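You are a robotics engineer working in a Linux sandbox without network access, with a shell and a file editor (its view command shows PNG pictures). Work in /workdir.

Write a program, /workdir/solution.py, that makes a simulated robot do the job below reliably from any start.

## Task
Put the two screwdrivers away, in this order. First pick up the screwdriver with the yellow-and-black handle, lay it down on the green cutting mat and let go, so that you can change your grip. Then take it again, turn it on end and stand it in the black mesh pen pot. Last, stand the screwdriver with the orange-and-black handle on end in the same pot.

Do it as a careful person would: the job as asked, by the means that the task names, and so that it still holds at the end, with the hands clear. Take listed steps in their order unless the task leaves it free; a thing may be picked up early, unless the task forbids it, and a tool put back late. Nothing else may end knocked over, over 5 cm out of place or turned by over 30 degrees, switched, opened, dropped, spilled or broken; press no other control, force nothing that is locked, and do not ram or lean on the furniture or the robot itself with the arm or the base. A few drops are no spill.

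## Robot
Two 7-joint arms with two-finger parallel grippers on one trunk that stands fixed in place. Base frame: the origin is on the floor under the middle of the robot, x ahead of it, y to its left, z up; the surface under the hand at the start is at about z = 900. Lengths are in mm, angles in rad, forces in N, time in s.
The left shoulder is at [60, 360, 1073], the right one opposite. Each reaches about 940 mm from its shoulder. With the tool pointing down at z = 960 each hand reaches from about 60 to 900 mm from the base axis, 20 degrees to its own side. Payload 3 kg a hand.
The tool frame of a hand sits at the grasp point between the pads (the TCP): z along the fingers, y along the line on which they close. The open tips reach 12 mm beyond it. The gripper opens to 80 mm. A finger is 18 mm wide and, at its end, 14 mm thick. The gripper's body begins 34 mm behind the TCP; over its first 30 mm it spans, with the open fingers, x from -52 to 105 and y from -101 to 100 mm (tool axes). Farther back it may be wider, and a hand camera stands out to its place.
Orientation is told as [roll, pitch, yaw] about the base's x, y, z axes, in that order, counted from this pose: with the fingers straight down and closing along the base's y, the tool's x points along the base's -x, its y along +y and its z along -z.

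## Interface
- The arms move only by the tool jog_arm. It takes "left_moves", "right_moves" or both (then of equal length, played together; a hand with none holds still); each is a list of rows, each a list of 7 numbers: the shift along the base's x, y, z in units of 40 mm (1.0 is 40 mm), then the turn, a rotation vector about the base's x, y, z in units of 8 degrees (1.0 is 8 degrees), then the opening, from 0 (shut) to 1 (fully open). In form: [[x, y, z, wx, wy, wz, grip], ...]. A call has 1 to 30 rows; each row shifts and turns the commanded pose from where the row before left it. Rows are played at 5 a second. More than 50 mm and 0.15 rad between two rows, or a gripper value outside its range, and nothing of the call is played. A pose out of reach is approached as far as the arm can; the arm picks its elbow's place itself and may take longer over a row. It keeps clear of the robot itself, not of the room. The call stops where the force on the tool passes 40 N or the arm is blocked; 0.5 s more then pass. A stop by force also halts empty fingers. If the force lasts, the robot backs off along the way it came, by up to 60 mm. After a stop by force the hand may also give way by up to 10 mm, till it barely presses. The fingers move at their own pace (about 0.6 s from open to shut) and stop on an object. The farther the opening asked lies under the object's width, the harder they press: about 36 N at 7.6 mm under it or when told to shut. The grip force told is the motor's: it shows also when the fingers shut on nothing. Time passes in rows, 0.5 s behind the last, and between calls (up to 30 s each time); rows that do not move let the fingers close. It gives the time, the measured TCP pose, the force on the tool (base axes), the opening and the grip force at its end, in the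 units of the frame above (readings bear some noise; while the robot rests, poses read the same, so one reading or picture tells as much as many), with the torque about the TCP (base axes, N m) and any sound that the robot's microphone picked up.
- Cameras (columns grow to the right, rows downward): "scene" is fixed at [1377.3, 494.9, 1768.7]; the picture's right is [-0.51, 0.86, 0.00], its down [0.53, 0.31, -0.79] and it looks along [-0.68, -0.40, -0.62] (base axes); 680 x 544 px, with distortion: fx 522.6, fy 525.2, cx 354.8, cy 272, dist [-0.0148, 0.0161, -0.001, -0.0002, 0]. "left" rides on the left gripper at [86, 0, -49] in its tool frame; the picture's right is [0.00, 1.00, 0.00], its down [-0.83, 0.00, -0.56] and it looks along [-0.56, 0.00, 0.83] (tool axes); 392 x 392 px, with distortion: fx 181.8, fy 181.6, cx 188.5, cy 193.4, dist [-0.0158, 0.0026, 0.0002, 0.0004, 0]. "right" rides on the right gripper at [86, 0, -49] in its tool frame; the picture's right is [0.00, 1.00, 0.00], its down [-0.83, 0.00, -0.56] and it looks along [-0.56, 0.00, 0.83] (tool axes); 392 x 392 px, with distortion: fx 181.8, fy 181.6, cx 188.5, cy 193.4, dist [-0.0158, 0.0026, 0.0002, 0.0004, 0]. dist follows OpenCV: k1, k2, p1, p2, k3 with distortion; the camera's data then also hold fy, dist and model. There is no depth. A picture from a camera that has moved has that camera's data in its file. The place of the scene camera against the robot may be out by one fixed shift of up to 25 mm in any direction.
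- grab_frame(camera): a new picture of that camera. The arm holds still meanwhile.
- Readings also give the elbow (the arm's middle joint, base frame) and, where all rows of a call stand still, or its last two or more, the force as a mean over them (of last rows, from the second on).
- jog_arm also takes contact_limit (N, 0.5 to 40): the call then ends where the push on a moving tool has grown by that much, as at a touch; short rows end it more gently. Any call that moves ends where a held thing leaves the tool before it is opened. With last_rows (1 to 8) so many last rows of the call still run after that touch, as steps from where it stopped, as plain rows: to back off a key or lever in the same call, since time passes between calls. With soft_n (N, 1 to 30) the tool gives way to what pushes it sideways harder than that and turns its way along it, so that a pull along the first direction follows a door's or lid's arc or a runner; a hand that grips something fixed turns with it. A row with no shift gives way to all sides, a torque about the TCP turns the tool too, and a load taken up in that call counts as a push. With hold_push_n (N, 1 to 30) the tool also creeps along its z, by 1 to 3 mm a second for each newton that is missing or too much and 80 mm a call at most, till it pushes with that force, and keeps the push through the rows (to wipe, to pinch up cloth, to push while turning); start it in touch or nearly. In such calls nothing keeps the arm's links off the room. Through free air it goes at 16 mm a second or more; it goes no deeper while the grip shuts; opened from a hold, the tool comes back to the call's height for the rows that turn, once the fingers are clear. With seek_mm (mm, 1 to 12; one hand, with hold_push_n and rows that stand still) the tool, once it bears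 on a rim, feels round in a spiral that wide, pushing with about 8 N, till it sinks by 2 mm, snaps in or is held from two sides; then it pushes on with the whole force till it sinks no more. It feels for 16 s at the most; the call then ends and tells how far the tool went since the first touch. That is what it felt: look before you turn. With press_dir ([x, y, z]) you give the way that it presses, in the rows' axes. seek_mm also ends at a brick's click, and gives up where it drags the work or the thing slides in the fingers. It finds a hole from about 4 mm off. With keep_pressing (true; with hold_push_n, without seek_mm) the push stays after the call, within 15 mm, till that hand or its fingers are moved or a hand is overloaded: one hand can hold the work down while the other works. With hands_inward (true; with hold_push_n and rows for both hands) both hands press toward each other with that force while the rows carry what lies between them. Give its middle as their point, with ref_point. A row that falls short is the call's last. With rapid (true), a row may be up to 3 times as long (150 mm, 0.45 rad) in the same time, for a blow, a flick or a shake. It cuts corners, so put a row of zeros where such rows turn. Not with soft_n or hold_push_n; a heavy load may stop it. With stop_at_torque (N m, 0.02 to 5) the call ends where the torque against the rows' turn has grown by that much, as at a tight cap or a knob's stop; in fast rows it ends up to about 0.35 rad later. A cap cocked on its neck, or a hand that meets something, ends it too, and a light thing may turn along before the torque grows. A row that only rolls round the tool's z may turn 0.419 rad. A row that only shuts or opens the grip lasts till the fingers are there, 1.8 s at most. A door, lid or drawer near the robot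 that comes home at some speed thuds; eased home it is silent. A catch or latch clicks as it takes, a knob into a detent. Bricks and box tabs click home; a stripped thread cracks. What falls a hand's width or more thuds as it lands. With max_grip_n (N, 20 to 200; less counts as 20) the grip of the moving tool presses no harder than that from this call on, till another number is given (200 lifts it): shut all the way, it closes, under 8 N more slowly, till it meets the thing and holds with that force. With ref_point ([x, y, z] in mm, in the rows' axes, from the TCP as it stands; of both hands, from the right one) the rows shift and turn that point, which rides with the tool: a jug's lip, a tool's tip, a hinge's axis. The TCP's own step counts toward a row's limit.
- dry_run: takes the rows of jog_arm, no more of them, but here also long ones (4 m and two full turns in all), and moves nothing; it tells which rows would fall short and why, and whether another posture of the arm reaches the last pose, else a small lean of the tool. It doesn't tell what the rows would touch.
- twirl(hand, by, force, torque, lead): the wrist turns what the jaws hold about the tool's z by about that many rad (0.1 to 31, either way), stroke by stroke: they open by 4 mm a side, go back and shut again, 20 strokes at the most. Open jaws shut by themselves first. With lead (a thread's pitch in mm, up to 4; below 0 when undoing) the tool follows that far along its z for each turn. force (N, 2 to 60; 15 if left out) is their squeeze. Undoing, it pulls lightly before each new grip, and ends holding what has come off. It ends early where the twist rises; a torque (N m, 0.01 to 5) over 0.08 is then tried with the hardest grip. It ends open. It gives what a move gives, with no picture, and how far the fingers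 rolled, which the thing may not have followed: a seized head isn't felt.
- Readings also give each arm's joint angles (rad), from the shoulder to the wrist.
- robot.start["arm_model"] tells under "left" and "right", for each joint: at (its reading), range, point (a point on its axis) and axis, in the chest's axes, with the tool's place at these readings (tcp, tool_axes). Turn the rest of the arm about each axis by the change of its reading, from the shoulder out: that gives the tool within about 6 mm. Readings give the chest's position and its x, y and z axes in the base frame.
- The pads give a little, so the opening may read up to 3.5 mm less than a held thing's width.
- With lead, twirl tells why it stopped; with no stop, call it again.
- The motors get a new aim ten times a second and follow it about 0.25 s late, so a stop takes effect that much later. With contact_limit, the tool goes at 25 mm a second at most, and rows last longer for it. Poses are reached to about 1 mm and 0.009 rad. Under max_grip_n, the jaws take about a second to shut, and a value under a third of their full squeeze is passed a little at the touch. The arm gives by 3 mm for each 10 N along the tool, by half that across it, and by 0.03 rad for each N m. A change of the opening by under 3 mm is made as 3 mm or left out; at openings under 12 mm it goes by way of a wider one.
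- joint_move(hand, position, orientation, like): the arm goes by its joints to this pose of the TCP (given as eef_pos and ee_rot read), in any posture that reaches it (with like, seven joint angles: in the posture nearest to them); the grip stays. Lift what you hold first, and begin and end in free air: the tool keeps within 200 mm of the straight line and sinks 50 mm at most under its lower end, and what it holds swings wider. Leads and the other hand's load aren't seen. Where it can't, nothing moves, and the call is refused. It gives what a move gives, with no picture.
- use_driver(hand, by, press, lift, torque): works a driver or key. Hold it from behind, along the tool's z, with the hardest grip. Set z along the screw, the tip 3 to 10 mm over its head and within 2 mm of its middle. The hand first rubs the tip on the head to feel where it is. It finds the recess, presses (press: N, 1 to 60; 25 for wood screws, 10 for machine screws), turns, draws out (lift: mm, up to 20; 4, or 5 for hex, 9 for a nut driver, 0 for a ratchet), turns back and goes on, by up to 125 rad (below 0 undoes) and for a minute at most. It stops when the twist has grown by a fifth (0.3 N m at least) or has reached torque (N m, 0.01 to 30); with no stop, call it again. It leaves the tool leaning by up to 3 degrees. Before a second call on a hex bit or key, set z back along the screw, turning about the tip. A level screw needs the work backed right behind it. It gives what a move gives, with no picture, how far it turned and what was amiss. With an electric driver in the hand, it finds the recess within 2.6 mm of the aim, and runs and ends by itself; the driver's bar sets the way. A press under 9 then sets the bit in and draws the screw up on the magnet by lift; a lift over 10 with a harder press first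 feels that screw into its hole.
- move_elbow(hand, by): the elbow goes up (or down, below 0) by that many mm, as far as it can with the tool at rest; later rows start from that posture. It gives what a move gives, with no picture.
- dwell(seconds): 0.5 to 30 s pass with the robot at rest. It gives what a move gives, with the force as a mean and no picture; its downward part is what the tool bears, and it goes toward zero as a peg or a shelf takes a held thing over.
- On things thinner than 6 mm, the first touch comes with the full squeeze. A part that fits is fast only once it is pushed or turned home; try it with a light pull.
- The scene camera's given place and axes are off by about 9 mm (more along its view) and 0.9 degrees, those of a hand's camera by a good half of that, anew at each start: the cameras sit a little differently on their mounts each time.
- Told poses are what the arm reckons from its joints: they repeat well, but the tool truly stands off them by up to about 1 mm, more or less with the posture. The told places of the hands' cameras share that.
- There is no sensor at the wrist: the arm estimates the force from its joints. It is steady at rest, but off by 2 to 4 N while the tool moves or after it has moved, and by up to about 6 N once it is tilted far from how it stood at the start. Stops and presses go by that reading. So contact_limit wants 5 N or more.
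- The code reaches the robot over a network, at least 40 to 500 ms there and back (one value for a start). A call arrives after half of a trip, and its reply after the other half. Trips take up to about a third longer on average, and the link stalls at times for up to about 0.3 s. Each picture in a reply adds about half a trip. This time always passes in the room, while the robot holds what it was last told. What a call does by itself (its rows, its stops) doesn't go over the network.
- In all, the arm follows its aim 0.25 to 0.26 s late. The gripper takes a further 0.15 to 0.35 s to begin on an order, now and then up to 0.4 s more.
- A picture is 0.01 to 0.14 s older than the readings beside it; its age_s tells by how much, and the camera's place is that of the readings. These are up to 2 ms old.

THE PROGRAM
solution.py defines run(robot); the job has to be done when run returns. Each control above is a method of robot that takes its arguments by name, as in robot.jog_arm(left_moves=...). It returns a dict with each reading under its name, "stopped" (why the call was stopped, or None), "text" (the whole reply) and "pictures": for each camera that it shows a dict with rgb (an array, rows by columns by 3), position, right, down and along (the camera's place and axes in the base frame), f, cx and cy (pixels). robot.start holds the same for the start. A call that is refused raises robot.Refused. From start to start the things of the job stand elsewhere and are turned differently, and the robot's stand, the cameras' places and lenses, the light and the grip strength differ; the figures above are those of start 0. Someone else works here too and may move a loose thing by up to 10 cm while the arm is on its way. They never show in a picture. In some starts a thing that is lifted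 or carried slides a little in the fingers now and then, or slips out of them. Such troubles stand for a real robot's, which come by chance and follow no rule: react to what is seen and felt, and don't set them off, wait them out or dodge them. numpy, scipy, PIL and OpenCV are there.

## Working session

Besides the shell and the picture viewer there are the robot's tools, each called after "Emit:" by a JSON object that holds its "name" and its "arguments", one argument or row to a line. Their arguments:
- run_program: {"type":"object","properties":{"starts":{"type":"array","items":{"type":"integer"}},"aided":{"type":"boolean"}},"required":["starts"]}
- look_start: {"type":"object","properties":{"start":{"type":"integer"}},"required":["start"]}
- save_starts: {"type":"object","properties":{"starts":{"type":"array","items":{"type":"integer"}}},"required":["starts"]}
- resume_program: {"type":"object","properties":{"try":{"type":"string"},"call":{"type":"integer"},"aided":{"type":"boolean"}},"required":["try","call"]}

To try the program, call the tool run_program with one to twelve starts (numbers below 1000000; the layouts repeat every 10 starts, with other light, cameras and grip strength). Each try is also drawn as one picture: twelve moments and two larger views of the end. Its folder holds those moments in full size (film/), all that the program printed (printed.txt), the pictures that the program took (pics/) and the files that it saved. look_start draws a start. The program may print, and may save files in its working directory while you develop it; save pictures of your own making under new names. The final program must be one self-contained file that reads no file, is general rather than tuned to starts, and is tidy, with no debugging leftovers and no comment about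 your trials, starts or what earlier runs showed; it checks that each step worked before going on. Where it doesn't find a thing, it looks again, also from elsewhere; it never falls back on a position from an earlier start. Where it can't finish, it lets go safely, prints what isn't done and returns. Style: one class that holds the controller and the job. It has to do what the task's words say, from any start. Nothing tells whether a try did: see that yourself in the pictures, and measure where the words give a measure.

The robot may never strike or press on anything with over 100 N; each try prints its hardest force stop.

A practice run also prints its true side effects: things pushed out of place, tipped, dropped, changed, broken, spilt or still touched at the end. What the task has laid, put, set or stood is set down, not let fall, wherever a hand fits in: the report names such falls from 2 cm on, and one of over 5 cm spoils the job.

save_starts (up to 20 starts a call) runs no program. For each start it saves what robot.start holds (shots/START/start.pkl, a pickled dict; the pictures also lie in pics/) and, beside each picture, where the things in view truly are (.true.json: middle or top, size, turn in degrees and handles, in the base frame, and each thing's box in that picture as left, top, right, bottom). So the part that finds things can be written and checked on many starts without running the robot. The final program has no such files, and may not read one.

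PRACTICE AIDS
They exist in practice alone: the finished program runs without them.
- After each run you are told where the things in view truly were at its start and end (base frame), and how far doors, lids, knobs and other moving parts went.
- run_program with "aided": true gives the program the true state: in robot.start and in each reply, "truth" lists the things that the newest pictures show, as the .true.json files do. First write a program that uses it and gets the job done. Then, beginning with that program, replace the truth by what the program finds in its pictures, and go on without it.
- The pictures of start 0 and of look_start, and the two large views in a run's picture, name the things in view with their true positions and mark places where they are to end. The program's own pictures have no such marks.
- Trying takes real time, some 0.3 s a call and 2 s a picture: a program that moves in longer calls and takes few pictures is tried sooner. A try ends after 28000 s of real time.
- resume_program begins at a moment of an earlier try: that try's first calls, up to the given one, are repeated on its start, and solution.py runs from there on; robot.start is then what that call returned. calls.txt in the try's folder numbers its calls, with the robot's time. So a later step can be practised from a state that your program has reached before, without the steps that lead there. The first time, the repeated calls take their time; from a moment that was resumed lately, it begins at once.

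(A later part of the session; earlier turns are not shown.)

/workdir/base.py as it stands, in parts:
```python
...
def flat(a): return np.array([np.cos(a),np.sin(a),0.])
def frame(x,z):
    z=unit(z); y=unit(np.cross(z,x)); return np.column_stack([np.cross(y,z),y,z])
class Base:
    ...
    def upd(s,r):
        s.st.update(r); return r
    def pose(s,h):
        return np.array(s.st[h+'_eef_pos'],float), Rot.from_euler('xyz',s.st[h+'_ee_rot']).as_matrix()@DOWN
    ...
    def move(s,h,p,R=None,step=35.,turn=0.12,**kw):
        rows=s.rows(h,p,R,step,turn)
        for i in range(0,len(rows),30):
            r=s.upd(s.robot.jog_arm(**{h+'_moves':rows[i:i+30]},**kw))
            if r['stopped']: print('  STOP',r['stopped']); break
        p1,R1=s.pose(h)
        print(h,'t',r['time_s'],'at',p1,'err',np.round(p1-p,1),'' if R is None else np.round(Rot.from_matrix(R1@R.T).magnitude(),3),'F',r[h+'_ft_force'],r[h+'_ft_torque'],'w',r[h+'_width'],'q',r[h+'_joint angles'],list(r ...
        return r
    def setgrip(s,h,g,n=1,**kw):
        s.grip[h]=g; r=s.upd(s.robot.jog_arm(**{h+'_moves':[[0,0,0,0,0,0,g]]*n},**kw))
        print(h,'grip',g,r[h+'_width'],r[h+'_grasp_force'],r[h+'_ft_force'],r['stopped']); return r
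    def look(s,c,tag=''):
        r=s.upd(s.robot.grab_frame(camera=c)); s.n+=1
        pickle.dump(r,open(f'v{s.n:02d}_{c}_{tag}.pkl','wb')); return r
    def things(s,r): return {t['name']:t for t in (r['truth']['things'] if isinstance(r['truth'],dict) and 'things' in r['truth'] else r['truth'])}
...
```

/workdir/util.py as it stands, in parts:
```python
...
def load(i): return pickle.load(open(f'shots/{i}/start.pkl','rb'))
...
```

```bash
cd /workdir && cat > mont.py <<'EOF'
import pickle,glob,cv2,numpy as np,sys
def mont(ims,n=4,out='view/m.png',size=392):
    ims=[cv2.resize(i,(size,size)) if i.shape[:2]!=(size,size) else i for i in ims]
    while len(ims)%n: ims.append(np.zeros_like(ims[0]))
    cv2.imwrite(out,np.vstack([np.hstack(ims[i:i+n]) for i in range(0,len(ims),n)]))
if __name__=='__main__':
    ims=[]
    for f in sorted(glob.glob(sys.argv[1]+'/v*.pkl')):
        r=pickle.load(open(f,'rb'))
        for c,p in r['pictures'].items():
            im=p['rgb'][...,::-1].copy(); cv2.putText(im,f.split('/')[-1][:-4],(5,18),0,.6,(0,0,255),2); ims.append(im)
    mont(ims,size=330)
EOF
python3 mont.py runs/003_start0; grep -v "pen pot" runs/003_start0/printed.txt | head -48 | cut -c1-210
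```

```text
    flat screwdriver [475.0, 257.0, 915.0] yaw -100.0 tilt 0 [900.0, 931.0] [[485.0, 316.0, 915.0]]
left t 3.7 at [ 484.3  309.1 1005.2] err [0.3 0.9 0.2] 0.005 F [-0.6, -1.4, 1.1] [0.21, -0.43, 0.1] w 80.0 q [-0.024, -0.251, 0.058, 2.527, 0.346, 0.93, 1.215] []
    flat screwdriver [475.0, 257.0, 915.0] yaw -100.0 tilt 0 [900.0, 931.0] [[485.0, 316.0, 915.0]]
left t 8.6 at [483.  307.9 914.8] err [-1.  -0.3 -0.2] 0.0 F [-0.9, -0.9, -0.3] [0.27, -0.05, 0.19] w 80.0 q [-0.002, -0.063, 0.066, 2.599, 0.429, 0.681, 1.115] []
left grip 0 5.5 36.1 [-1.0, -0.9, -0.3] None
    flat screwdriver [489.0, 348.0, 915.0] yaw -100.0 tilt 15 [893.0, 938.0] [[500.0, 407.0, 917.0]]
left t 13.8 at [ 484.4  308.3 1095.1] err [0.4 0.1 0.1] 0.003 F [-1.1, -1.7, -0.7] [0.21, -0.24, 0.03] w 5.5 q [-0.038, -0.361, 0.052, 2.391, 0.302, 1.173, 1.281] []
    flat screwdriver [491.0, 348.0, 1095.0] yaw -100.0 tilt 15 [1073.0, 1118.0] [[501.0, 407.0, 1096.0]]
left t 20.2 at [ 383.4 -106.6 1178.8] err [-0.8 -1.6  0.6] 0.004 F [0.0, 1.2, -0.7] [-0.03, -0.15, 0.37] w 5.5 q [-0.065, -0.496, 0.948, 2.503, -0.339, -0.072, 0.785] []
    flat screwdriver [393.0, -113.0, 1216.0] yaw 144.0 tilt 75 [1108.0, 1324.0] [[406.0, -122.0, 1274.0]]
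    cross screwdriver [431.0, -395.0, 915.0] yaw -82.0 tilt 0 [900.0, 931.0] [[423.0, -339.0, 915.0]]
left t 22.0 at [ 439.  -142.3 1168.7] err [0.2 1.  0.4] 0.003 F [-1.3, 2.2, -1.2] [-0.09, -0.32, 0.35] w 5.5 q [-0.511, -0.396, 1.325, 2.32, -0.379, -0.103, 0.801] []
  STOP stopped in row 11 (left hand): the force on the tool passed its limit at 43 N (the readings are from after the stop); the commanded pose is now the measured one
right t 25.5 at [ 472.3 -222.4 1230.2] err [30.5 -6.  67.9] 0.563 F [0.8, -1.1, 0.3] [0.14, 0.01, -0.1] w 80.0 q [0.253, -0.318, -0.063, 2.0, 0.283, 1.593, -0.785] []
left t 28.1 at [ 424.1 -132.7 1068.7] err [-0.2  0.4 -0.5] 0.005 F [1.0, -0.1, -0.5] [-0.06, -0.27, 0.44] w 5.5 q [-0.773, -0.579, 1.616, 2.447, -0.297, -0.354, 0.897] []
    flat screwdriver [426.0, -135.0, 1103.0] yaw 140.0 tilt 86 [995.0, 1211.0] [[430.0, -138.0, 1163.0]]
    cross screwdriver [431.0, -395.0, 915.0] yaw -82.0 tilt 0 [900.0, 931.0] [[423.0, -339.0, 915.0]]
left t 32.0 at [ 427.4 -135.4 1049.7] err [ 0.7 -0.6  0.5] 0.005 F [-0.5, 1.3, -0.5] [-0.12, -0.28, 0.41] w 5.5 q [-0.848, -0.618, 1.693, 2.44, -0.281, -0.394, 0.916] []
    flat screwdriver [430.0, -137.0, 1084.0] yaw 142.0 tilt 86 [976.0, 1192.0] [[434.0, -140.0, 1144.0]]
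    cross screwdriver [431.0, -395.0, 915.0] yaw -82.0 tilt 0 [900.0, 931.0] [[423.0, -339.0, 915.0]]
tip [ 1.65506685 -1.82969147 -3.41060802]
left grip 0.65 51.8 0.1 [-0.7, 1.1, 0.0] None
    flat screwdriver [552.0, -191.0, 918.0] yaw 153.0 tilt 0 [903.0, 934.0] [[606.0, -218.0, 918.0]]
    cross screwdriver [431.0, -395.0, 915.0] yaw -82.0 tilt 0 [900.0, 931.0] [[423.0, -339.0, 915.0]]
    flat screwdriver [552.0, -191.0, 918.0] yaw 153.0 tilt 0 [903.0, 934.0] [[606.0, -218.0, 918.0]]
    cross screwdriver [431.0, -395.0, 915.0] yaw -82.0 tilt 0 [900.0, 931.0] [[423.0, -339.0, 915.0]]
left t 41.6 at [ 363.   -90.8 1094.5] err [-0.6  0.1 -0.1] 0.004 F [1.9, -0.5, 0.4] [-0.06, -0.04, 0.37] w 51.8 q [-0.29, -0.602, 1.225, 2.66, -0.272, -0.297, 0.866] []
    flat screwdriver [552.0, -191.0, 918.0] yaw 153.0 tilt 0 [903.0, 934.0] [[606.0, -218.0, 918.0]]
    cross screwdriver [431.0, -395.0, 915.0] yaw -82.0 tilt 0 [900.0, 931.0] [[423.0, -339.0, 915.0]]
    flat screwdriver [552.0, -191.0, 918.0] yaw 153.0 tilt 0 [903.0, 934.0] [[606.0, -218.0, 918.0]]
    cross screwdriver [431.0, -395.0, 915.0] yaw -82.0 tilt 0 [900.0, 931.0] [[423.0, -339.0, 915.0]]
left t 67.5 at [ 530.8  213.9 1285. ] err [-0.3  1.1  1.4] 0.005 F [0.1, -1.0, 1.0] [0.34, -0.01, -0.02] w 51.8 q [0.36, -0.185, -0.054, 1.728, -0.005, 1.595, 0.307] []
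right t 70.2 at [ 516.6 -222.1 1303.1] err [ 0.7 -0.7 -0.8] 0.006 F [-0.1, 0.6, -1.4] [-0.03, 0.0, -0.2] w 80.0 q [0.138, -0.216, 0.133, 1.71, 0.028, 1.651, 0.269] []
    cross screwdriver [431.0, -395.0, 915.0] yaw -82.0 tilt 0 [900.0, 931.0] [[423.0, -339.0, 915.0]]
right t 74.6 at [ 424.7 -346.9 1005.5] err [0.2 1.6 0.5] 0.005 F [0.2, 0.7, -0.4] [-0.05, 0.05, -0.25] w 80.0 q [0.26, -0.476, -0.127, 2.733, -0.403, 0.925, -1.318] []
    cross screwdriver [431.0, -395.0, 915.0] yaw -82.0 tilt 0 [900.0, 931.0] [[423.0, -339.0, 915.0]]
right t 79.4 at [ 424.9 -349.   914.6] err [ 0.4 -0.5 -0.4] 0.002 F [-1.5, -0.9, 3.5] [0.12, -0.23, 0.02] w 80.0 q [0.211, -0.25, -0.133, 2.812, -0.513, 0.627, -1.201] []
right grip 0 33.0 36.4 [-0.6, -0.1, 0.3] None
    cross screwdriver [431.0, -395.0, 915.0] yaw -82.0 tilt 0 [900.0, 931.0] [[423.0, -339.0, 915.0]]
right t 85.2 at [ 424.4 -349.2 1094.7] err [-0.1 -0.7 -0.3] 0.001 F [-0.5, 0.9, -2.3] [-0.03, -0.04, -0.32] w 33.0 q [0.272, -0.599, -0.11, 2.587, -0.346, 1.182, -1.391] []
    cross screwdriver [431.0, -395.0, 1095.0] yaw -82.0 tilt 0 [1079.0, 1111.0] [[423.0, -339.0, 1095.0]]
right t 90.2 at [ 392.8 -105.3 1162.4] err [ 0.1 -0.1 -0.3] 0.005 F [3.2, -0.4, -2.5] [0.29, 0.22, 0.28] w 33.0 q [0.812, -0.77, -0.253, 2.756, 0.834, 0.562, -1.335] []
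    flat screwdriver [552.0, -191.0, 918.0] yaw 153.0 tilt 0 [903.0, 934.0] [[606.0, -218.0, 918.0]]
    cross screwdriver [388.0, -123.0, 1119.0] yaw -105.0 tilt 68 [1019.0, 1220.0] [[394.0, -103.0, 1171.0]]
right t 92.2 at [ 409.1  -42.4 1147.5] err [-0.1  0.9 -0.8] 0.008 F [3.4, -0.5, -1.8] [0.08, 0.04, 0.37] w 32.5 q [0.969, -0.564, -0.253, 2.649, 0.983, 0.417, -1.405] []
left t 96.4 at [ 442.    -6.6 1163.1] err [ 0.2 -1.   0.8] 0.004 F [-0.5, -1.1, -0.1] [0.32, -0.04, 0.11] w 51.8 q [0.607, -0.035, 0.024, 1.878, 0.37, 1.438, -0.981] []
right t 99.3 at [ 401.2  -73.7 1053.6] err [ 0.  -0.4 -0.1] 0.004 F [2.6, 0.7, -1.7] [-0.05, 0.22, 0.34] w 32.5 q [1.143, -0.518, -0.461, 2.759, 1.346, 0.307, -1.873] []
    flat screwdriver [552.0, -191.0, 918.0] yaw 153.0 tilt 0 [903.0, 934.0] [[606.0, -218.0, 918.0]]
```

View /workdir/view/m.png

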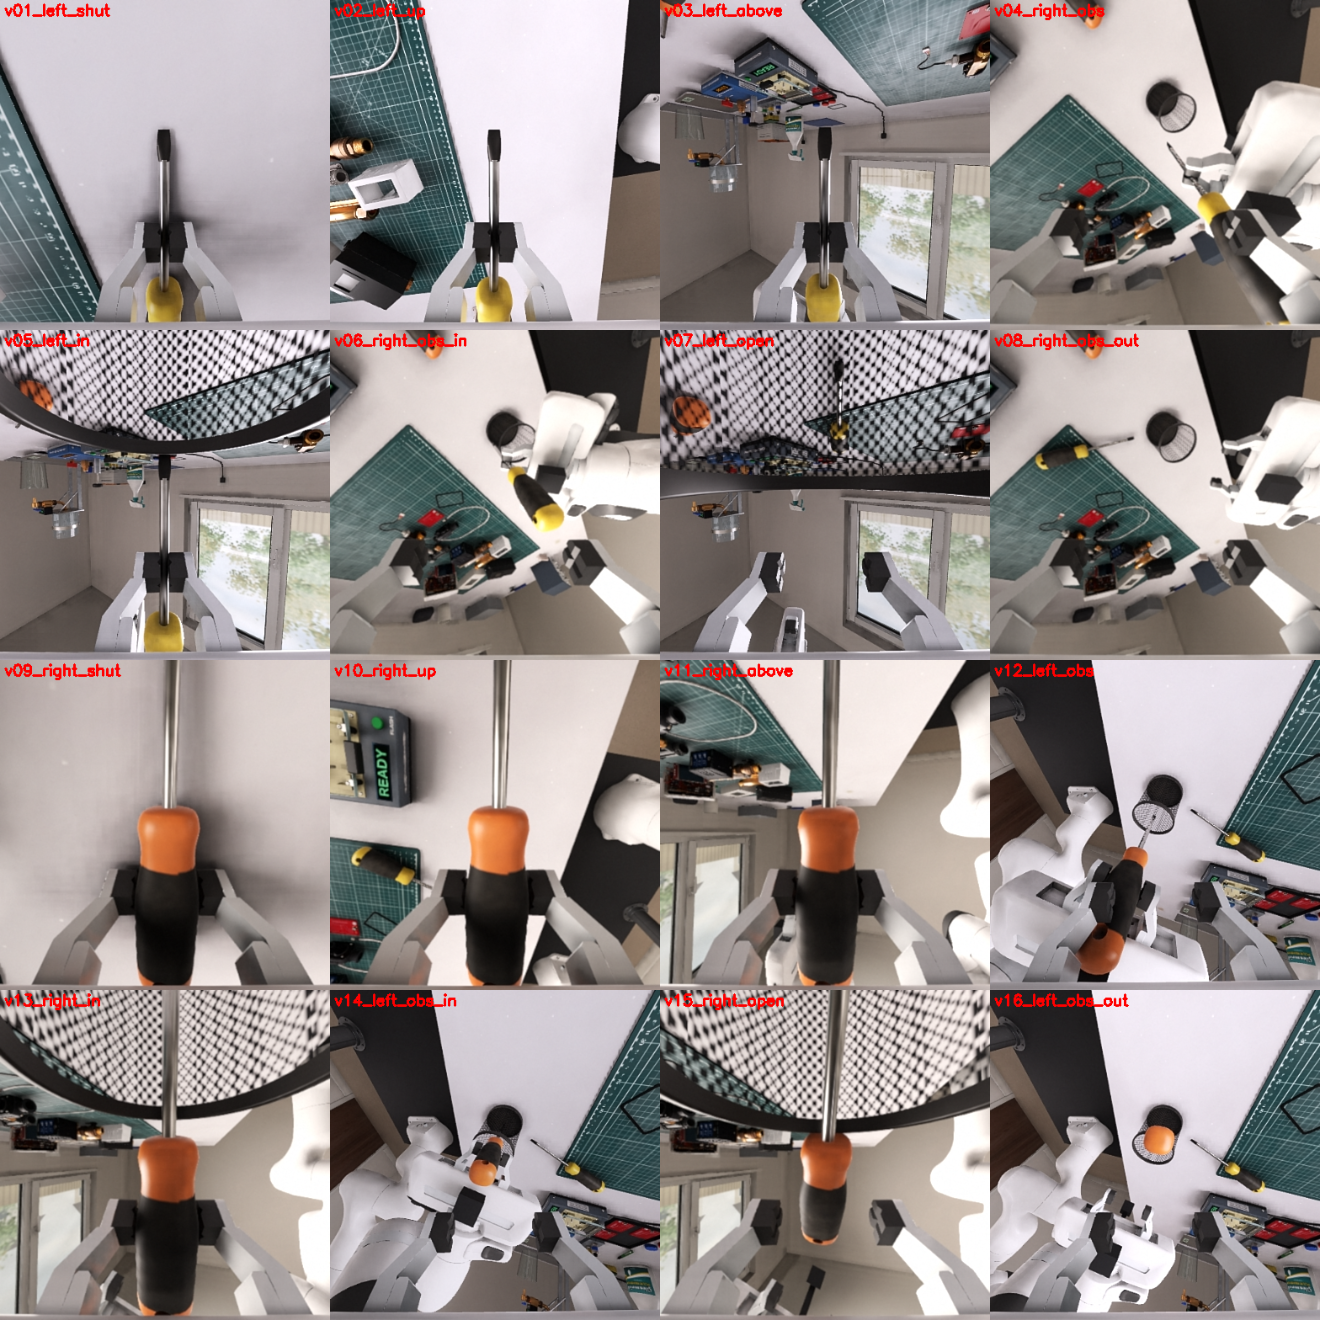

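```bash
cd /workdir && python3 -c "
import pickle,cv2,numpy as np
g=lambda f:list(pickle.load(open(f,'rb'))['pictures'].values())[0]['rgb'][...,::-1]
z=lambda im:cv2.resize((255*(im/255.)**0.6).astype('u1'),None,fx=4,fy=4,interpolation=cv2.INTER_CUBIC)
a=g('runs/002_start0/v03_right_pot.pkl')[232:392,0:150]
b=g('runs/003_start0/v01_left_shut.pkl')[232:392,120:270]
cv2.imwrite('view/m.png',np.hstack([z(a),z(b)]))
"
```

```text
(no output)
```

View /workdir/view/m.png

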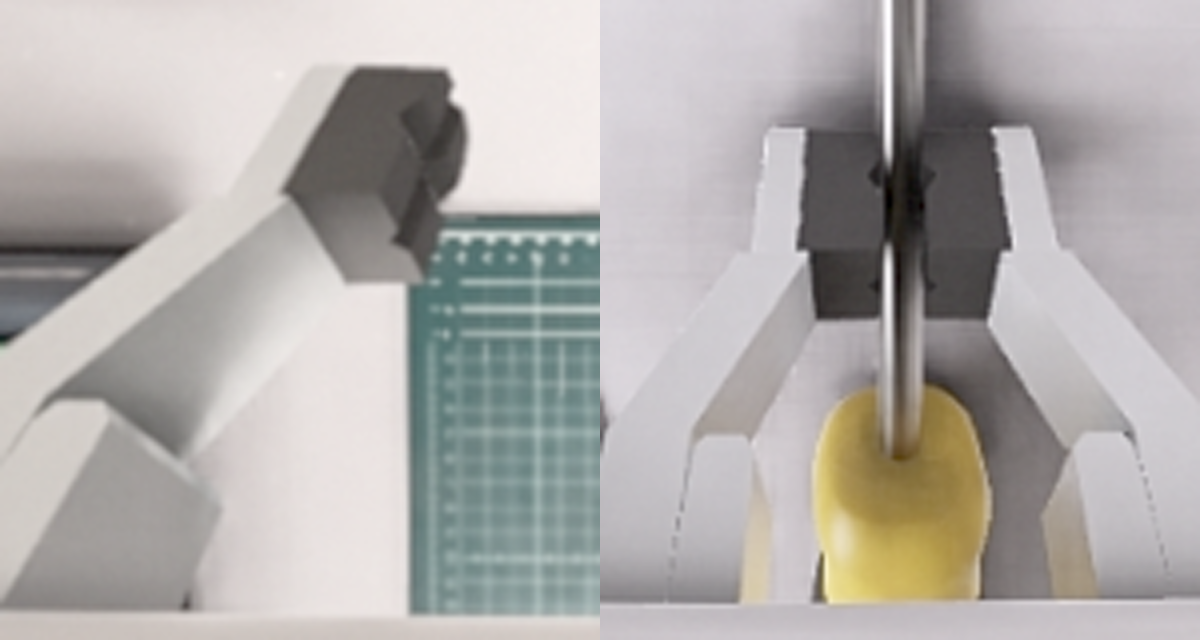

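```bash
cd /workdir && cat > kin.py <<'EOF'
import numpy as np, pickle
from scipy.spatial.transform import Rotation as Rot
from base import *
class Arm:
    def __init__(s,start,h):
        m=start['arm_model'][h]; s.at=np.array(m['at']); s.lo,s.hi=np.array(m['range']).T
        s.pt=np.array(m['point'])+start['chest position']; s.ax=np.array(m['axis']); s.ax/=np.linalg.norm(s.ax,axis=1)[:,None]
        s.tcp=np.array(m['tcp'])+start['chest position']; s.R=np.array(m['tool_axes']).T
    def fk(s,q):
        R=np.eye(3); t=np.zeros(3); P=[];A=[]
        for i in range(7):
            P.append(R@s.pt[i]+t); A.append(R@s.ax[i])
            Q=cv2.Rodrigues(s.ax[i]*(q[i]-s.at[i]))[0]; t=t+R@(s.pt[i]-Q@s.pt[i]); R=R@Q
        return R@s.tcp+t,R@s.R,np.array(P),np.array(A)
    def ik(s,q,p,R,it=60):
        q=np.array(q,float)
        for k in range(it):
            p1,R1,P,A=s.fk(q); e=np.r_[(p-p1)/300,cv2.Rodrigues(R@R1.T)[0].ravel()]
            J=np.vstack([np.cross(A,p1-P).T/300,A.T]); Ji=J.T@np.linalg.inv(J@J.T+1e-4*np.eye(6))
            push=np.exp(-(q-s.lo)/.3)-np.exp(-(s.hi-q)/.3)
            dq=Ji@e+(np.eye(7)-Ji@J)@push*(0.3 if k<it-8 else 0)
            q=np.clip(q+dq*min(1,.3/(np.abs(dq).max()+1e-9)),s.lo,s.hi)
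        return q,np.linalg.norm(e),np.minimum(q-s.lo,s.hi-q)
if __name__=='__main__':
    st=pickle.load(open('shots/0/start.pkl','rb')); a=Arm(st,'left')
    for q in ([-0.848,-0.618,1.693,2.44,-0.281,-0.394,0.916],[0.023,-0.086,0.103,2.632,0.026,0.593,1.504]): print(a.fk(q)[0])
    for up in (1,-1):
      for pitch in (10,30):
        print('camera up' if up>0 else 'camera down','pitch',pitch)
        for pot in ((350,130),(350,0),(350,-130),(490,130),(490,0),(490,-130)):
            s=''
            for az in range(0,-181,-20):
                z=flat(np.radians(az))*np.cos(np.radians(pitch))-UP*np.sin(np.radians(pitch)); R=frame(UP*up,z)
                best=(-1,0)
                for q7 in (-3,-1,1):
                  for q5 in (-1.2,1.2):
                    q,e,m=a.ik([.3,0,.2,2.3,q5,.5,q7],np.array([*pot,1035.]),R,40)
                    if e<.005: best=max(best,(m.min(),m.argmin()+1))
                s+=f' {az}:{best[0]:.2f}/{best[1]}'
            print(pot,s)
EOF
time python3 kin.py
```

```text
[ 426.61758025 -135.53018784 1049.22240606]
[483.8382514  306.73638316 916.35218182]
camera up pitch 10
(350, 130)  0:0.05/5 -20:0.00/4 -40:-1.00/0 -60:-1.00/0 -80:0.28/4 -100:0.21/4 -120:0.44/4 -140:0.66/4 -160:0.88/4 -180:0.98/6
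(350, 0)  0:0.37/4 -20:0.27/4 -40:0.10/5 -60:0.04/5 -80:0.24/4 -100:0.34/4 -120:0.54/4 -140:0.78/4 -160:1.03/4 -180:1.04/6
(350, -130)  0:0.76/4 -20:0.61/4 -40:0.33/5 -60:-1.00/0 -80:0.37/5 -100:0.61/4 -120:0.77/4 -140:1.01/4 -160:1.21/2 -180:1.00/2
(490, 130)  0:0.32/4 -20:0.00/5 -40:0.12/5 -60:0.32/4 -80:0.44/4 -100:0.65/4 -120:0.89/4 -140:1.16/4 -160:0.95/6 -180:0.75/6
(490, 0)  0:0.58/4 -20:0.35/5 -40:-1.00/0 -60:0.35/5 -80:0.58/4 -100:0.74/4 -120:0.97/4 -140:1.23/2 -160:1.03/2 -180:0.76/6
(490, -130)  0:0.93/4 -20:0.58/5 -40:0.03/5 -60:0.09/5 -80:0.69/5 -100:0.96/4 -120:1.18/4 -140:1.07/2 -160:0.79/2 -180:-1.00/0
camera up pitch 30
(350, 130)  0:0.24/5 -20:0.20/4 -40:0.11/4 -60:0.18/4 -80:0.20/6 -100:0.21/4 -120:0.40/4 -140:0.59/4 -160:0.77/4 -180:0.92/4
(350, 0)  0:0.39/4 -20:0.34/4 -40:0.38/4 -60:0.37/5 -80:0.46/5 -100:0.38/4 -120:0.54/4 -140:0.73/4 -160:0.95/4 -180:1.16/4
(350, -130)  0:0.78/4 -20:0.67/4 -40:0.68/5 -60:-1.00/0 -80:0.68/4 -100:0.67/4 -120:0.79/4 -140:0.99/4 -160:1.22/7 -180:1.17/2
(490, 130)  0:0.43/4 -20:0.35/5 -40:0.44/5 -60:0.41/4 -80:0.47/4 -100:0.64/4 -120:0.85/4 -140:1.07/4 -160:1.21/6 -180:1.05/6
(490, 0)  0:0.64/4 -20:0.66/4 -40:-1.00/0 -60:0.65/4 -80:0.64/4 -100:0.76/4 -120:0.95/4 -140:1.20/4 -160:1.21/2 -180:1.03/2
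(490, -130)  0:0.98/4 -20:0.92/4 -40:0.49/5 -60:0.52/5 -80:0.93/4 -100:0.99/4 -120:1.02/7 -140:1.06/7 -160:0.97/2 -180:-1.00/0
camera down pitch 10
(350, 130)  0:0.26/4 -20:0.09/4 -40:-1.00/0 -60:0.11/4 -80:0.29/4 -100:0.21/4 -120:0.44/4 -140:0.66/4 -160:0.88/4 -180:0.91/7
(350, 0)  0:0.23/4 -20:0.34/4 -40:0.06/5 -60:0.05/5 -80:0.26/4 -100:0.35/4 -120:0.54/4 -140:0.78/4 -160:1.03/4 -180:1.05/6
(350, -130)  0:0.36/2 -20:0.33/6 -40:0.15/7 -60:-1.00/0 -80:0.37/5 -100:0.61/4 -120:0.77/4 -140:1.01/4 -160:1.19/2 -180:0.97/2
(490, 130)  0:0.23/7 -20:-1.00/0 -40:0.13/5 -60:0.38/4 -80:0.45/4 -100:0.65/4 -120:0.90/4 -140:1.16/4 -160:0.96/6 -180:0.76/6
(490, 0)  0:0.36/2 -20:0.14/7 -40:-1.00/0 -60:0.35/5 -80:0.58/4 -100:0.74/4 -120:0.98/4 -140:1.23/2 -160:1.02/2 -180:0.77/2
(490, -130)  0:-1.00/0 -20:0.20/2 -40:0.02/5 -60:0.10/5 -80:0.69/5 -100:0.96/4 -120:1.18/4 -140:1.07/2 -160:0.78/2 -180:-1.00/0
camera down pitch 30
(350, 130)  0:0.26/6 -20:0.21/4 -40:0.09/4 -60:0.15/4 -80:0.06/4 -100:0.21/4 -120:0.40/4 -140:0.59/4 -160:0.77/4 -180:0.88/7
(350, 0)  0:0.26/4 -20:0.49/4 -40:0.37/4 -60:0.36/4 -80:0.34/4 -100:0.38/4 -120:0.54/4 -140:0.73/4 -160:0.95/4 -180:1.10/7
(350, -130)  0:0.49/7 -20:0.51/4 -40:0.31/5 -60:-1.00/0 -80:0.68/4 -100:0.67/4 -120:0.79/4 -140:0.99/4 -160:1.24/4 -180:1.15/2
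(490, 130)  0:0.53/4 -20:0.42/5 -40:0.44/4 -60:0.52/6 -80:0.47/4 -100:0.64/4 -120:0.85/4 -140:1.08/4 -160:1.07/7 -180:0.93/7
(490, 0)  0:0.13/6 -20:0.52/5 -40:-1.00/0 -60:0.66/4 -80:0.64/4 -100:0.76/4 -120:0.95/4 -140:1.20/4 -160:1.20/2 -180:1.03/2
(490, -130)  0:-1.00/0 -20:0.35/6 -40:0.48/5 -60:0.62/5 -80:0.93/4 -100:0.99/4 -120:1.18/4 -140:1.19/2 -160:0.96/2 -180:-1.00/0
real	0m10.020s
user	0m10.083s
sys	0m0.080s
```

```bash
cd /workdir && cat > exp3.py <<'EOF'
def show(b,names=('flat screwdriver','cross screwdriver','pen pot'),cam='scene'):
    r=b.upd(b.robot.grab_frame(camera=cam)); T=b.things(r); s=''
    for n in names:
        t=T.get(n)
        if t: s+=f"  {n[:4]} {t['centre']} yaw {t['yaw']} tilt {t['tilt']} {t['foot_top_z']} {t.get('handles','')}"
    if s: print(s)
    return T
def pick(b,h,name,al,back):
    while True:
        T=show(b,(name,)); t=T[name]; d=flat(np.radians(t['yaw'])); L=t['size'][0]
        butt=np.array(t['centre'])-d*L/2; g=butt+d*back; R=frame(d,-UP*np.cos(al)-d*np.sin(al))
        b.move(h,g+[0,0,70],R); b.look(h,'hover'); b.move(h,g,R,step=20); b.look(h,'down'); b.robot.dwell(seconds=1)
        if np.linalg.norm(np.array(show(b,(name,))[name]['centre'])-t['centre'])<3: break
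        b.move(h,g+[0,0,70],R)
    b.setgrip(h,0); b.look(h,'shut'); show(b,(name,))
    p,R=b.pose(h); bT=R.T@(butt-p); dT=R.T@d
    b.move(h,g+[0,0,200],R,step=25); show(b,(name,))
    return bT,dT
def stand(b,h,name,bT,dT,az,side,th,off):
    pot=np.array(show(b,())['pen pot']['centre']); pot[2]=900
    u=flat(az); s=flat(side); d=UP*np.cos(th)+s*np.sin(th)
    R=frame(u,d)@frame([0,0,1],dT).T
    at=lambda t:t-R@bT
    b.move(h,at(pot+[0,0,130])-u*80,R)
    pot=np.array(show(b)['pen pot']['centre']); pot[2]=900; foot=pot+s*off+[0,0,3]
    b.move(h,at(foot+[0,0,115]),R); b.look(h,'above')
    b.move(h,at(foot+[0,0,50]),R,step=5,contact_limit=6); show(b); b.look(h,'in')
    r=b.move(h,at(foot-[0,0,8]),R,step=3,contact_limit=6); show(b); b.look(h,'floor')
    print('foot',b.pose(h)[0]+b.pose(h)[1]@bT-pot)
    b.setgrip(h,0.2); show(b); b.setgrip(h,0.45); show(b); b.look(h,'open')
    b.move(h,b.pose(h)[0]-R[:,2]*90,R,step=15); show(b); b.look(h,'out')
    b.robot.dwell(seconds=20); show(b); b.setgrip(h,1)
def run(robot):
    b=Base(robot)
    home={h:b.pose(h) for h in('left','right')}
    b.move('right',home['right'][0]+[-50,-200,0])
    bT,dT=pick(b,'left','flat screwdriver',np.radians(12),128)
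    stand(b,'left','flat screwdriver',bT,dT,np.radians(-120),np.radians(120),np.radians(7),13)
    b.move('left',b.pose('left')[0]+[0,50,150]); b.move('left',*home['left'])
    bT,dT=pick(b,'right','cross screwdriver',np.radians(12),128)
    stand(b,'right','cross screwdriver',bT,dT,np.radians(120),np.radians(-60),np.radians(2),18)
EOF
cat base.py exp3.py > solution.py
```

```text
(no output)
```

Emit:
{"name": "run_program", "arguments": {
  "starts": [4],
  "aided": true
}}

```text
start 4: the program ran to its end; ended at 129 s after 71 calls; force stops 0; side effects: none; picture: runs/004_start4/film.png
truly, at the start (base frame, mm): flat screwdriver middle [433.0, 226.0, 915.0], turned 83.0 degrees; cutting mat middle [798.0, 198.0, 901.0], turned -90.0 degrees; pen pot middle [355.0, -115.0, 949.0], turned 101.0 degrees; cross screwdriver middle [403.0, -346.0, 915.0], turned 65.0 degrees; programmer lid middle [599.0, -400.0, 959.0], turned to -0.0 degrees (shut 0.0, open 105.0); display lens middle [578.0, -38.0, 904.0], turned 145.0 degrees; board programmer middle [585.0, -400.0, 927.0], turned -90.0 degrees; flash button middle [527.0, -443.0, 943.0], slid to -0.0 (shut 0.0, open 2.0); brass check valve middle [655.0, 250.0, 925.0], turned 96.0 degrees; four-pin plug middle [717.0, -99.0, 905.0], turned 20.0 degrees; circuit board middle [671.0, -25.0, 906.0], turned 0.0 degrees; printed meter cover middle [615.0, 323.0, 928.0], turned 2.0 degrees; white probe lead middle [644.0, 86.0, 905.0]; grey printed turbine body middle [681.0, 42.0, 921.0], turned 97.0 degrees; flow meter middle [738.0, 216.0, 932.0], turned 62.0 degrees; white pressure sensor middle [753.0, -49.0, 922.0], turned 0.0 degrees
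truly, at the end (base frame, mm): flat screwdriver middle [345.0, -93.0, 1010.0], turned 111.0 degrees; cutting mat middle [798.0, 198.0, 901.0], turned -90.0 degrees; pen pot middle [355.0, -115.0, 949.0], turned 101.0 degrees; cross screwdriver middle [367.0, -134.0, 1006.0], turned -52.0 degrees; flash button middle [527.0, -443.0, 943.0], slid to -0.0 (shut 0.0, open 2.0); display lens middle [578.0, -38.0, 904.0], turned 145.0 degrees; programmer lid middle [599.0, -400.0, 959.0], turned to -0.0 degrees (shut 0.0, open 105.0); board programmer middle [585.0, -400.0, 927.0], turned -90.0 degrees; four-pin plug middle [717.0, -99.0, 905.0], turned 20.0 degrees; circuit board middle [671.0, -25.0, 906.0], turned 0.0 degrees; grey printed turbine body middle [681.0, 42.0, 921.0], turned 97.0 degrees; brass check valve middle [655.0, 250.0, 925.0], turned 96.0 degrees; white pressure sensor middle [753.0, -49.0, 922.0], turned 0.0 degrees; four-core sensor lead middle [768.0, -95.0, 908.0]; white probe lead middle [644.0, 86.0, 905.0]; hand pump plunger middle [616.0, -560.0, 1022.0], slid to -0.0 (shut 0.0, open 35.0)
truly, parts that move: programmer lid turns from 0 (shut) to 105 (open) degrees: -0 at the start, -0 to -0 on the way, -0 at the end; flash button slides from 0 (shut) to 2 (open) mm: -0 at the start, -0 to -0 on the way, -0 at the end; hand pump plunger slides from 0 (shut) to 35 (open) mm: -0 at the start, -0 to -0 on the way, -0 at the end; red vent tap turns from 0 (shut) to 90 (open) degrees: 90 at the start, 90 to 90 on the way, 90 at the end; brass union nut turns from 0 (shut) to 360 (open) degrees: -0 at the start, -0 to -0 on the way, -0 at the end
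-0.307, 0.229, 2.494, 1.183, 1.873, 0.819] []
  STOP stopped in row 12 (right hand): the force on the tool changed by as much as was asked; the commanded pose now lies on the row's line, as far along as the tool got
right t 92.0 at [ 365.5 -134.7 1100.4] err [-0.6  0.1 19.4] 0.007 F [0.2, 1.3, 0.0] [0.08, 0.2, -0.09] w 5.4 q [-0.171, -0.227, 0.241, 2.529, 1.161, 1.805, 0.721] []
  flat [345.0, -93.0, 1010.0] yaw 111.0 tilt 94 [901.0, 1119.0] [[347.0, -100.0, 951.0]]  cros [366.0, -134.0, 1074.0] yaw -84.0 tilt 91 [972.0, 1177.0] [[365.0, -132.0, 1018.0]]  pen  [355.0, -115.0, 949.0] yaw 101.0 tilt 0 [900.0, 998.0] 
  STOP stopped in row 25 (right hand): the force on the tool changed by as much as was asked; the commanded pose now lies on the row's line, as far along as the tool got
right t 98.4 at [ 366.4 -134.5 1031.9] err [0.3 0.3 8.9] 0.003 F [1.1, 3.3, 2.2] [-0.01, 0.1, 0.12] w 5.4 q [-0.159, -0.066, 0.255, 2.548, 1.131, 1.696, 0.586] []
  flat [345.0, -93.0, 1010.0] yaw 111.0 tilt 94 [901.0, 1119.0] [[347.0, -100.0, 951.0]]  cros [367.0, -134.0, 1006.0] yaw -61.0 tilt 91 [903.0, 1108.0] [[366.0, -132.0, 949.0]]  pen  [355.0, -115.0, 949.0] yaw 101.0 tilt 0 [900.0, 998.0] 
foot [  9.00733735 -15.44292067   3.85175364]
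right grip 0.2 16.2 0.1 [0.0, 3.7, 1.4] None
  flat [345.0, -93.0, 1010.0] yaw 111.0 tilt 94 [901.0, 1119.0] [[347.0, -100.0, 951.0]]  cros [367.0, -134.0, 1006.0] yaw -52.0 tilt 91 [903.0, 1108.0] [[366.0, -132.0, 949.0]]  pen  [355.0, -115.0, 949.0] yaw 101.0 tilt 0 [900.0, 998.0] 
right grip 0.45 36.3 0.0 [-0.5, 3.8, 1.9] None
  flat [345.0, -93.0, 1010.0] yaw 111.0 tilt 94 [901.0, 1119.0] [[347.0, -100.0, 951.0]]  cros [367.0, -134.0, 1006.0] yaw -52.0 tilt 91 [903.0, 1108.0] [[366.0, -132.0, 949.0]]  pen  [355.0, -115.0, 949.0] yaw 101.0 tilt 0 [900.0, 998.0] 
right t 104.9 at [ 409.5 -211.6 1047.4] err [0.4 0.  0. ] 0.003 F [1.0, 3.2, 1.9] [-0.09, 0.05, 0.06] w 36.3 q [-0.253, 0.017, 0.15, 2.396, 0.967, 1.826, 0.59] []
  flat [345.0, -93.0, 1010.0] yaw 111.0 tilt 94 [901.0, 1119.0] [[347.0, -100.0, 951.0]]  cros [367.0, -134.0, 1006.0] yaw -52.0 tilt 91 [903.0, 1108.0] [[366.0, -132.0, 949.0]]  pen  [355.0, -115.0, 949.0] yaw 101.0 tilt 0 [900.0, 998.0] 
  flat [345.0, -93.0, 1010.0] yaw 111.0 tilt 94 [901.0, 1119.0] [[347.0, -100.0, 951.0]]  cros [367.0, -134.0, 1006.0] yaw -52.0 tilt 91 [903.0, 1108.0] [[366.0, -132.0, 949.0]]  pen  [355.0, -115.0, 949.0] yaw 101.0 tilt 0 [900.0, 998.0] 
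right grip 1 79.5 0.1 [1.0, 3.9, 1.9] None
```

```bash
cd /workdir && python3 mont.py runs/004_start4; sed -e 's/ pen  \[355.0, -115.0, 949.0\] yaw 101.0 tilt 0 \[900.0, 998.0\]//' -e 's/  cros \[403.0, -346.0, 915.0\].*//' -e 's/; the commanded.*//' runs/004_start4/printed.txt | head -38 | cut -c1-200
```

```text
right t 1.9 at [ 489.8 -398.1 1254.7] err [ 0.   0.1 -0.7]  F [1.2, 0.3, -2.0] [-0.07, 0.18, 0.02] w 80.1 q [0.058, -0.393, -0.117, 2.005, -0.044, 1.527, -0.049] []
  flat [433.0, 226.0, 915.0] yaw 83.0 tilt 0 [900.0, 931.0] [[426.0, 166.0, 915.0]]
left t 6.1 at [435.9 247.3 985.6] err [0.3 0.5 0.6] 0.004 F [0.5, 0.6, -0.4] [-0.08, 0.02, 0.13] w 80.1 q [0.464, -0.367, -0.243, 2.702, 0.168, 0.778, -1.578] []
left t 8.0 at [435.4 246.9 914.8] err [-0.2  0.1 -0.2] 0.004 F [1.4, 0.8, -0.4] [-0.16, 0.15, 0.12] w 80.1 q [0.52, -0.188, -0.279, 2.752, 0.29, 0.562, -1.691] []
  flat [433.0, 226.0, 915.0] yaw 83.0 tilt 0 [900.0, 931.0] [[426.0, 166.0, 915.0]]
left grip 0 5.1 40.7 [1.7, 0.2, -0.5] None
  flat [433.0, 226.0, 915.0] yaw 83.0 tilt 0 [900.0, 931.0] [[426.0, 166.0, 915.0]]
left t 15.6 at [ 435.4  246.2 1114.9] err [-0.2 -0.6 -0.1] 0.003 F [-0.1, 0.8, -1.4] [-0.2, 0.02, -0.02] w 5.1 q [0.435, -0.536, -0.204, 2.491, 0.117, 1.155, -1.478] []
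  flat [433.0, 225.0, 1115.0] yaw 83.0 tilt 0 [1099.0, 1131.0] [[426.0, 166.0, 1115.0]]
left t 21.8 at [ 387.2  -31.6 1157.5] err [-0.   0.9  0.3] 0.007 F [1.8, 0.7, -1.5] [-0.13, 0.15, 0.1] w 5.1 q [0.478, -0.117, -0.005, 2.313, 1.431, 1.511, 0.848] []
  flat [390.0, -33.0, 1136.0] yaw 117.0 tilt 94 [1027.0, 1245.0] [[393.0, -40.0, 1076.0]]
left t 23.6 at [ 340.9  -91.1 1145.5] err [ 0.2 -0.6  0.3] 0.007 F [1.7, 0.9, -0.2] [-0.04, 0.03, 0.09] w 5.1 q [0.562, -0.122, 0.098, 2.346, 1.546, 1.365, 0.822] []
left t 27.5 at [ 340.5  -90.5 1079.5] err [-0.2 -0.  -0.7] 0.005 F [0.8, 1.3, -1.2] [-0.14, 0.01, 0.27] w 5.1 q [0.559, -0.01, 0.103, 2.377, 1.569, 1.354, 0.684] []
  flat [343.0, -92.0, 1059.0] yaw 121.0 tilt 93 [950.0, 1167.0] [[346.0, -99.0, 999.0]]
  STOP stopped in row 19 (left hand): the force on the tool changed by as much as was asked
left t 32.7 at [ 341.   -90.9 1031.7] err [ 0.3 -0.4  9.5] 0.005 F [1.9, 1.0, -0.4] [-0.34, 0.17, 0.16] w 5.1 q [0.555, 0.094, 0.106, 2.379, 1.592, 1.354, 0.574] []
  flat [344.0, -93.0, 1010.0] yaw 118.0 tilt 94 [902.0, 1119.0] [[346.0, -100.0, 951.0]]
foot [-6.77178802 10.53343004  4.48916858]
left grip 0.2 16.2 0.2 [1.9, 0.9, -1.3] None
  flat [345.0, -92.0, 1010.0] yaw 111.0 tilt 94 [901.0, 1119.0] [[347.0, -99.0, 951.0]]
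left grip 0.45 36.3 0.0 [1.8, 0.9, -1.2] None
  flat [345.0, -92.0, 1010.0] yaw 111.0 tilt 94 [901.0, 1119.0] [[347.0, -99.0, 951.0]]
left t 39.4 at [ 384.4  -13.  1045.4] err [0.2 0.1 0.1] 0.004 F [1.4, 1.4, 0.2] [-0.22, -0.07, 0.0] w 36.3 q [0.438, 0.051, 0.007, 2.391, 1.422, 1.492, 0.595] []
  flat [345.0, -92.0, 1010.0] yaw 111.0 tilt 94 [901.0, 1119.0] [[347.0, -99.0, 951.0]]
  flat [345.0, -92.0, 1010.0] yaw 111.0 tilt 94 [901.0, 1119.0] [[347.0, -99.0, 951.0]]
left grip 1 79.5 0.1 [1.7, 1.5, 0.1] None
left t 64.8 at [ 384.    37.1 1194.5] err [-0.4  0.4 -0.6]  F [1.8, 0.3, -1.5] [-0.37, 0.07, -0.07] w 79.5 q [0.37, -0.255, -0.052, 2.363, 1.326, 1.641, 0.906] []
left t 68.4 at [ 555.7  161.6 1303.9] err [1.5 0.3 0.2] 0.016 F [0.2, 1.0, -0.7] [-0.08, -0.08, 0.18] w 79.5 q [0.372, -0.021, 0.005, 1.489, 0.005, 1.689, 0.372] []

right t 73.0 at [ 413.8 -323.4  984.6] err [-0.2 -1.  -0.4] 0.003 F [0.4, 1.4, 1.4] [-0.19, -0.09, -0.17] w 80.1 q [-0.391, -0.473, 0.576, 2.71, 0.093, 0.951, 2.066] []
right t 74.9 at [ 413.8 -322.2  915.2] err [-0.2  0.2  0.2] 0.005 F [-0.4, 0.2, 0.8] [0.15, -0.1, -0.02] w 80.1 q [-0.658, -0.353, 0.89, 2.772, 0.148, 0.728, 2.07] []

right grip 0 5.1 40.8 [-0.4, 0.2, 0.3] None

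right t 82.2 at [ 412.8 -322.3 1115.6] err [-1.2  0.1  0.6] 0.002 F [0.2, 2.5, -1.8] [-0.25, 0.01, -0.04] w 5.1 q [-0.609, -0.737, 0.667, 2.48, 0.234, 1.36, 1.85] []
  cros [402.0, -346.0, 1115.0] yaw 65.0 tilt 5 [1098.0, 1133.0] [[378.0, -397.0, 1115.0]]
right t 86.9 at [ 398.2 -187.8 1158.2] err [1.1 0.7 0.2] 0.006 F [0.0, 1.7, 0.0] [0.02, 0.05, -0.19] w 5.1 q [-0.243, -0.209, 0.161, 2.367, 1.075, 1.97, 0.813] []
  flat [345.0, -92.0, 1010.0] yaw 111.0 tilt 94 [901.0, 1119.0] [[347.0, -99.0, 951.0]]  cros [398.0, -187.0, 1132.0] yaw -61.0 tilt 92 [1030.0, 1235.0] [[397.0, -185.0, 1076.0]]  
```

View /workdir/view/m.png

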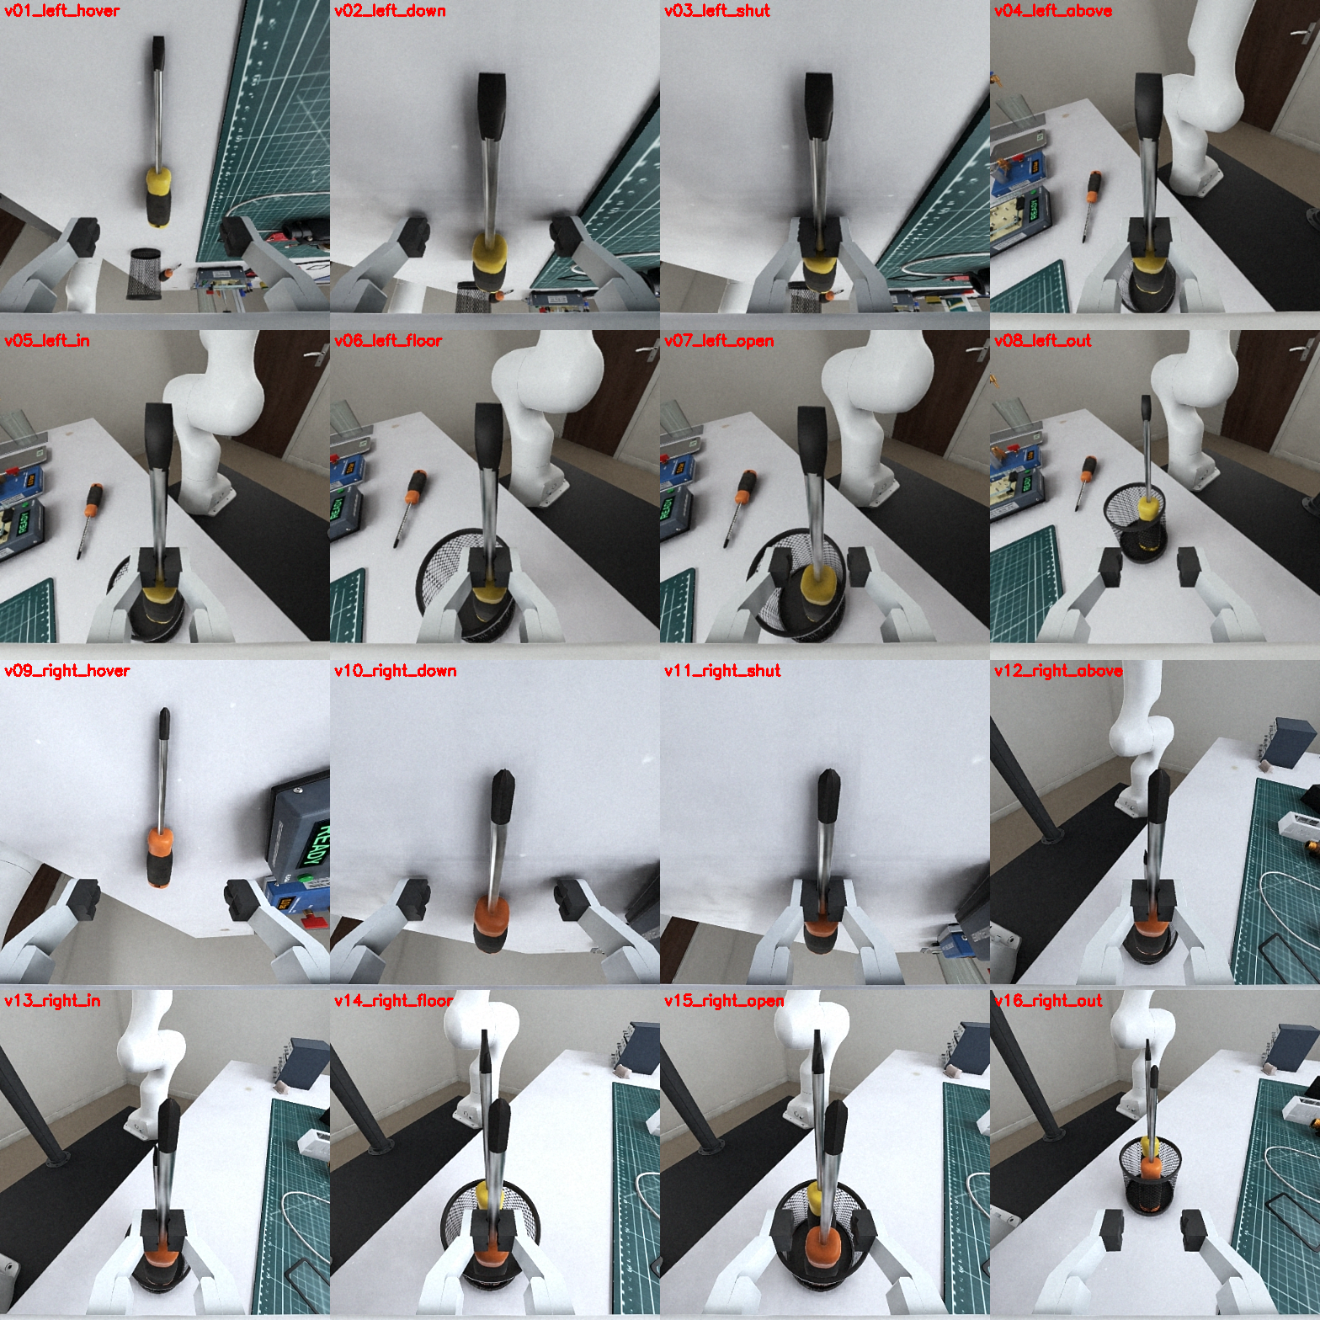

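```bash
cd /workdir && python3 -c "
import pickle,cv2,numpy as np
from mont import mont
g=lambda f:list(pickle.load(open(f,'rb'))['pictures'].values())[0]['rgb'][...,::-1]
ims=[g('runs/004_start4/v16_right_out.pkl')[150:290,120:260],g('runs/004_start4/v08_left_out.pkl')[160:300,105:245],g('runs/004_start4/v01_left_hover.pkl')[280:370,130:220]]
ims=[cv2.resize((255*(im/255.)**0.7).astype('u1'),(440,440),interpolation=cv2.INTER_CUBIC) for im in ims]
top=np.hstack(ims)
mont([cv2.imread(f'shots/{i}/pics/000_{c}.png') for i,c in zip(range(1,19),['left','right']*9)],n=6,size=220)
cv2.imwrite('view/m.png',np.vstack([top,cv2.imread('view/m.png')]))
"
```

```text
(no output)
```

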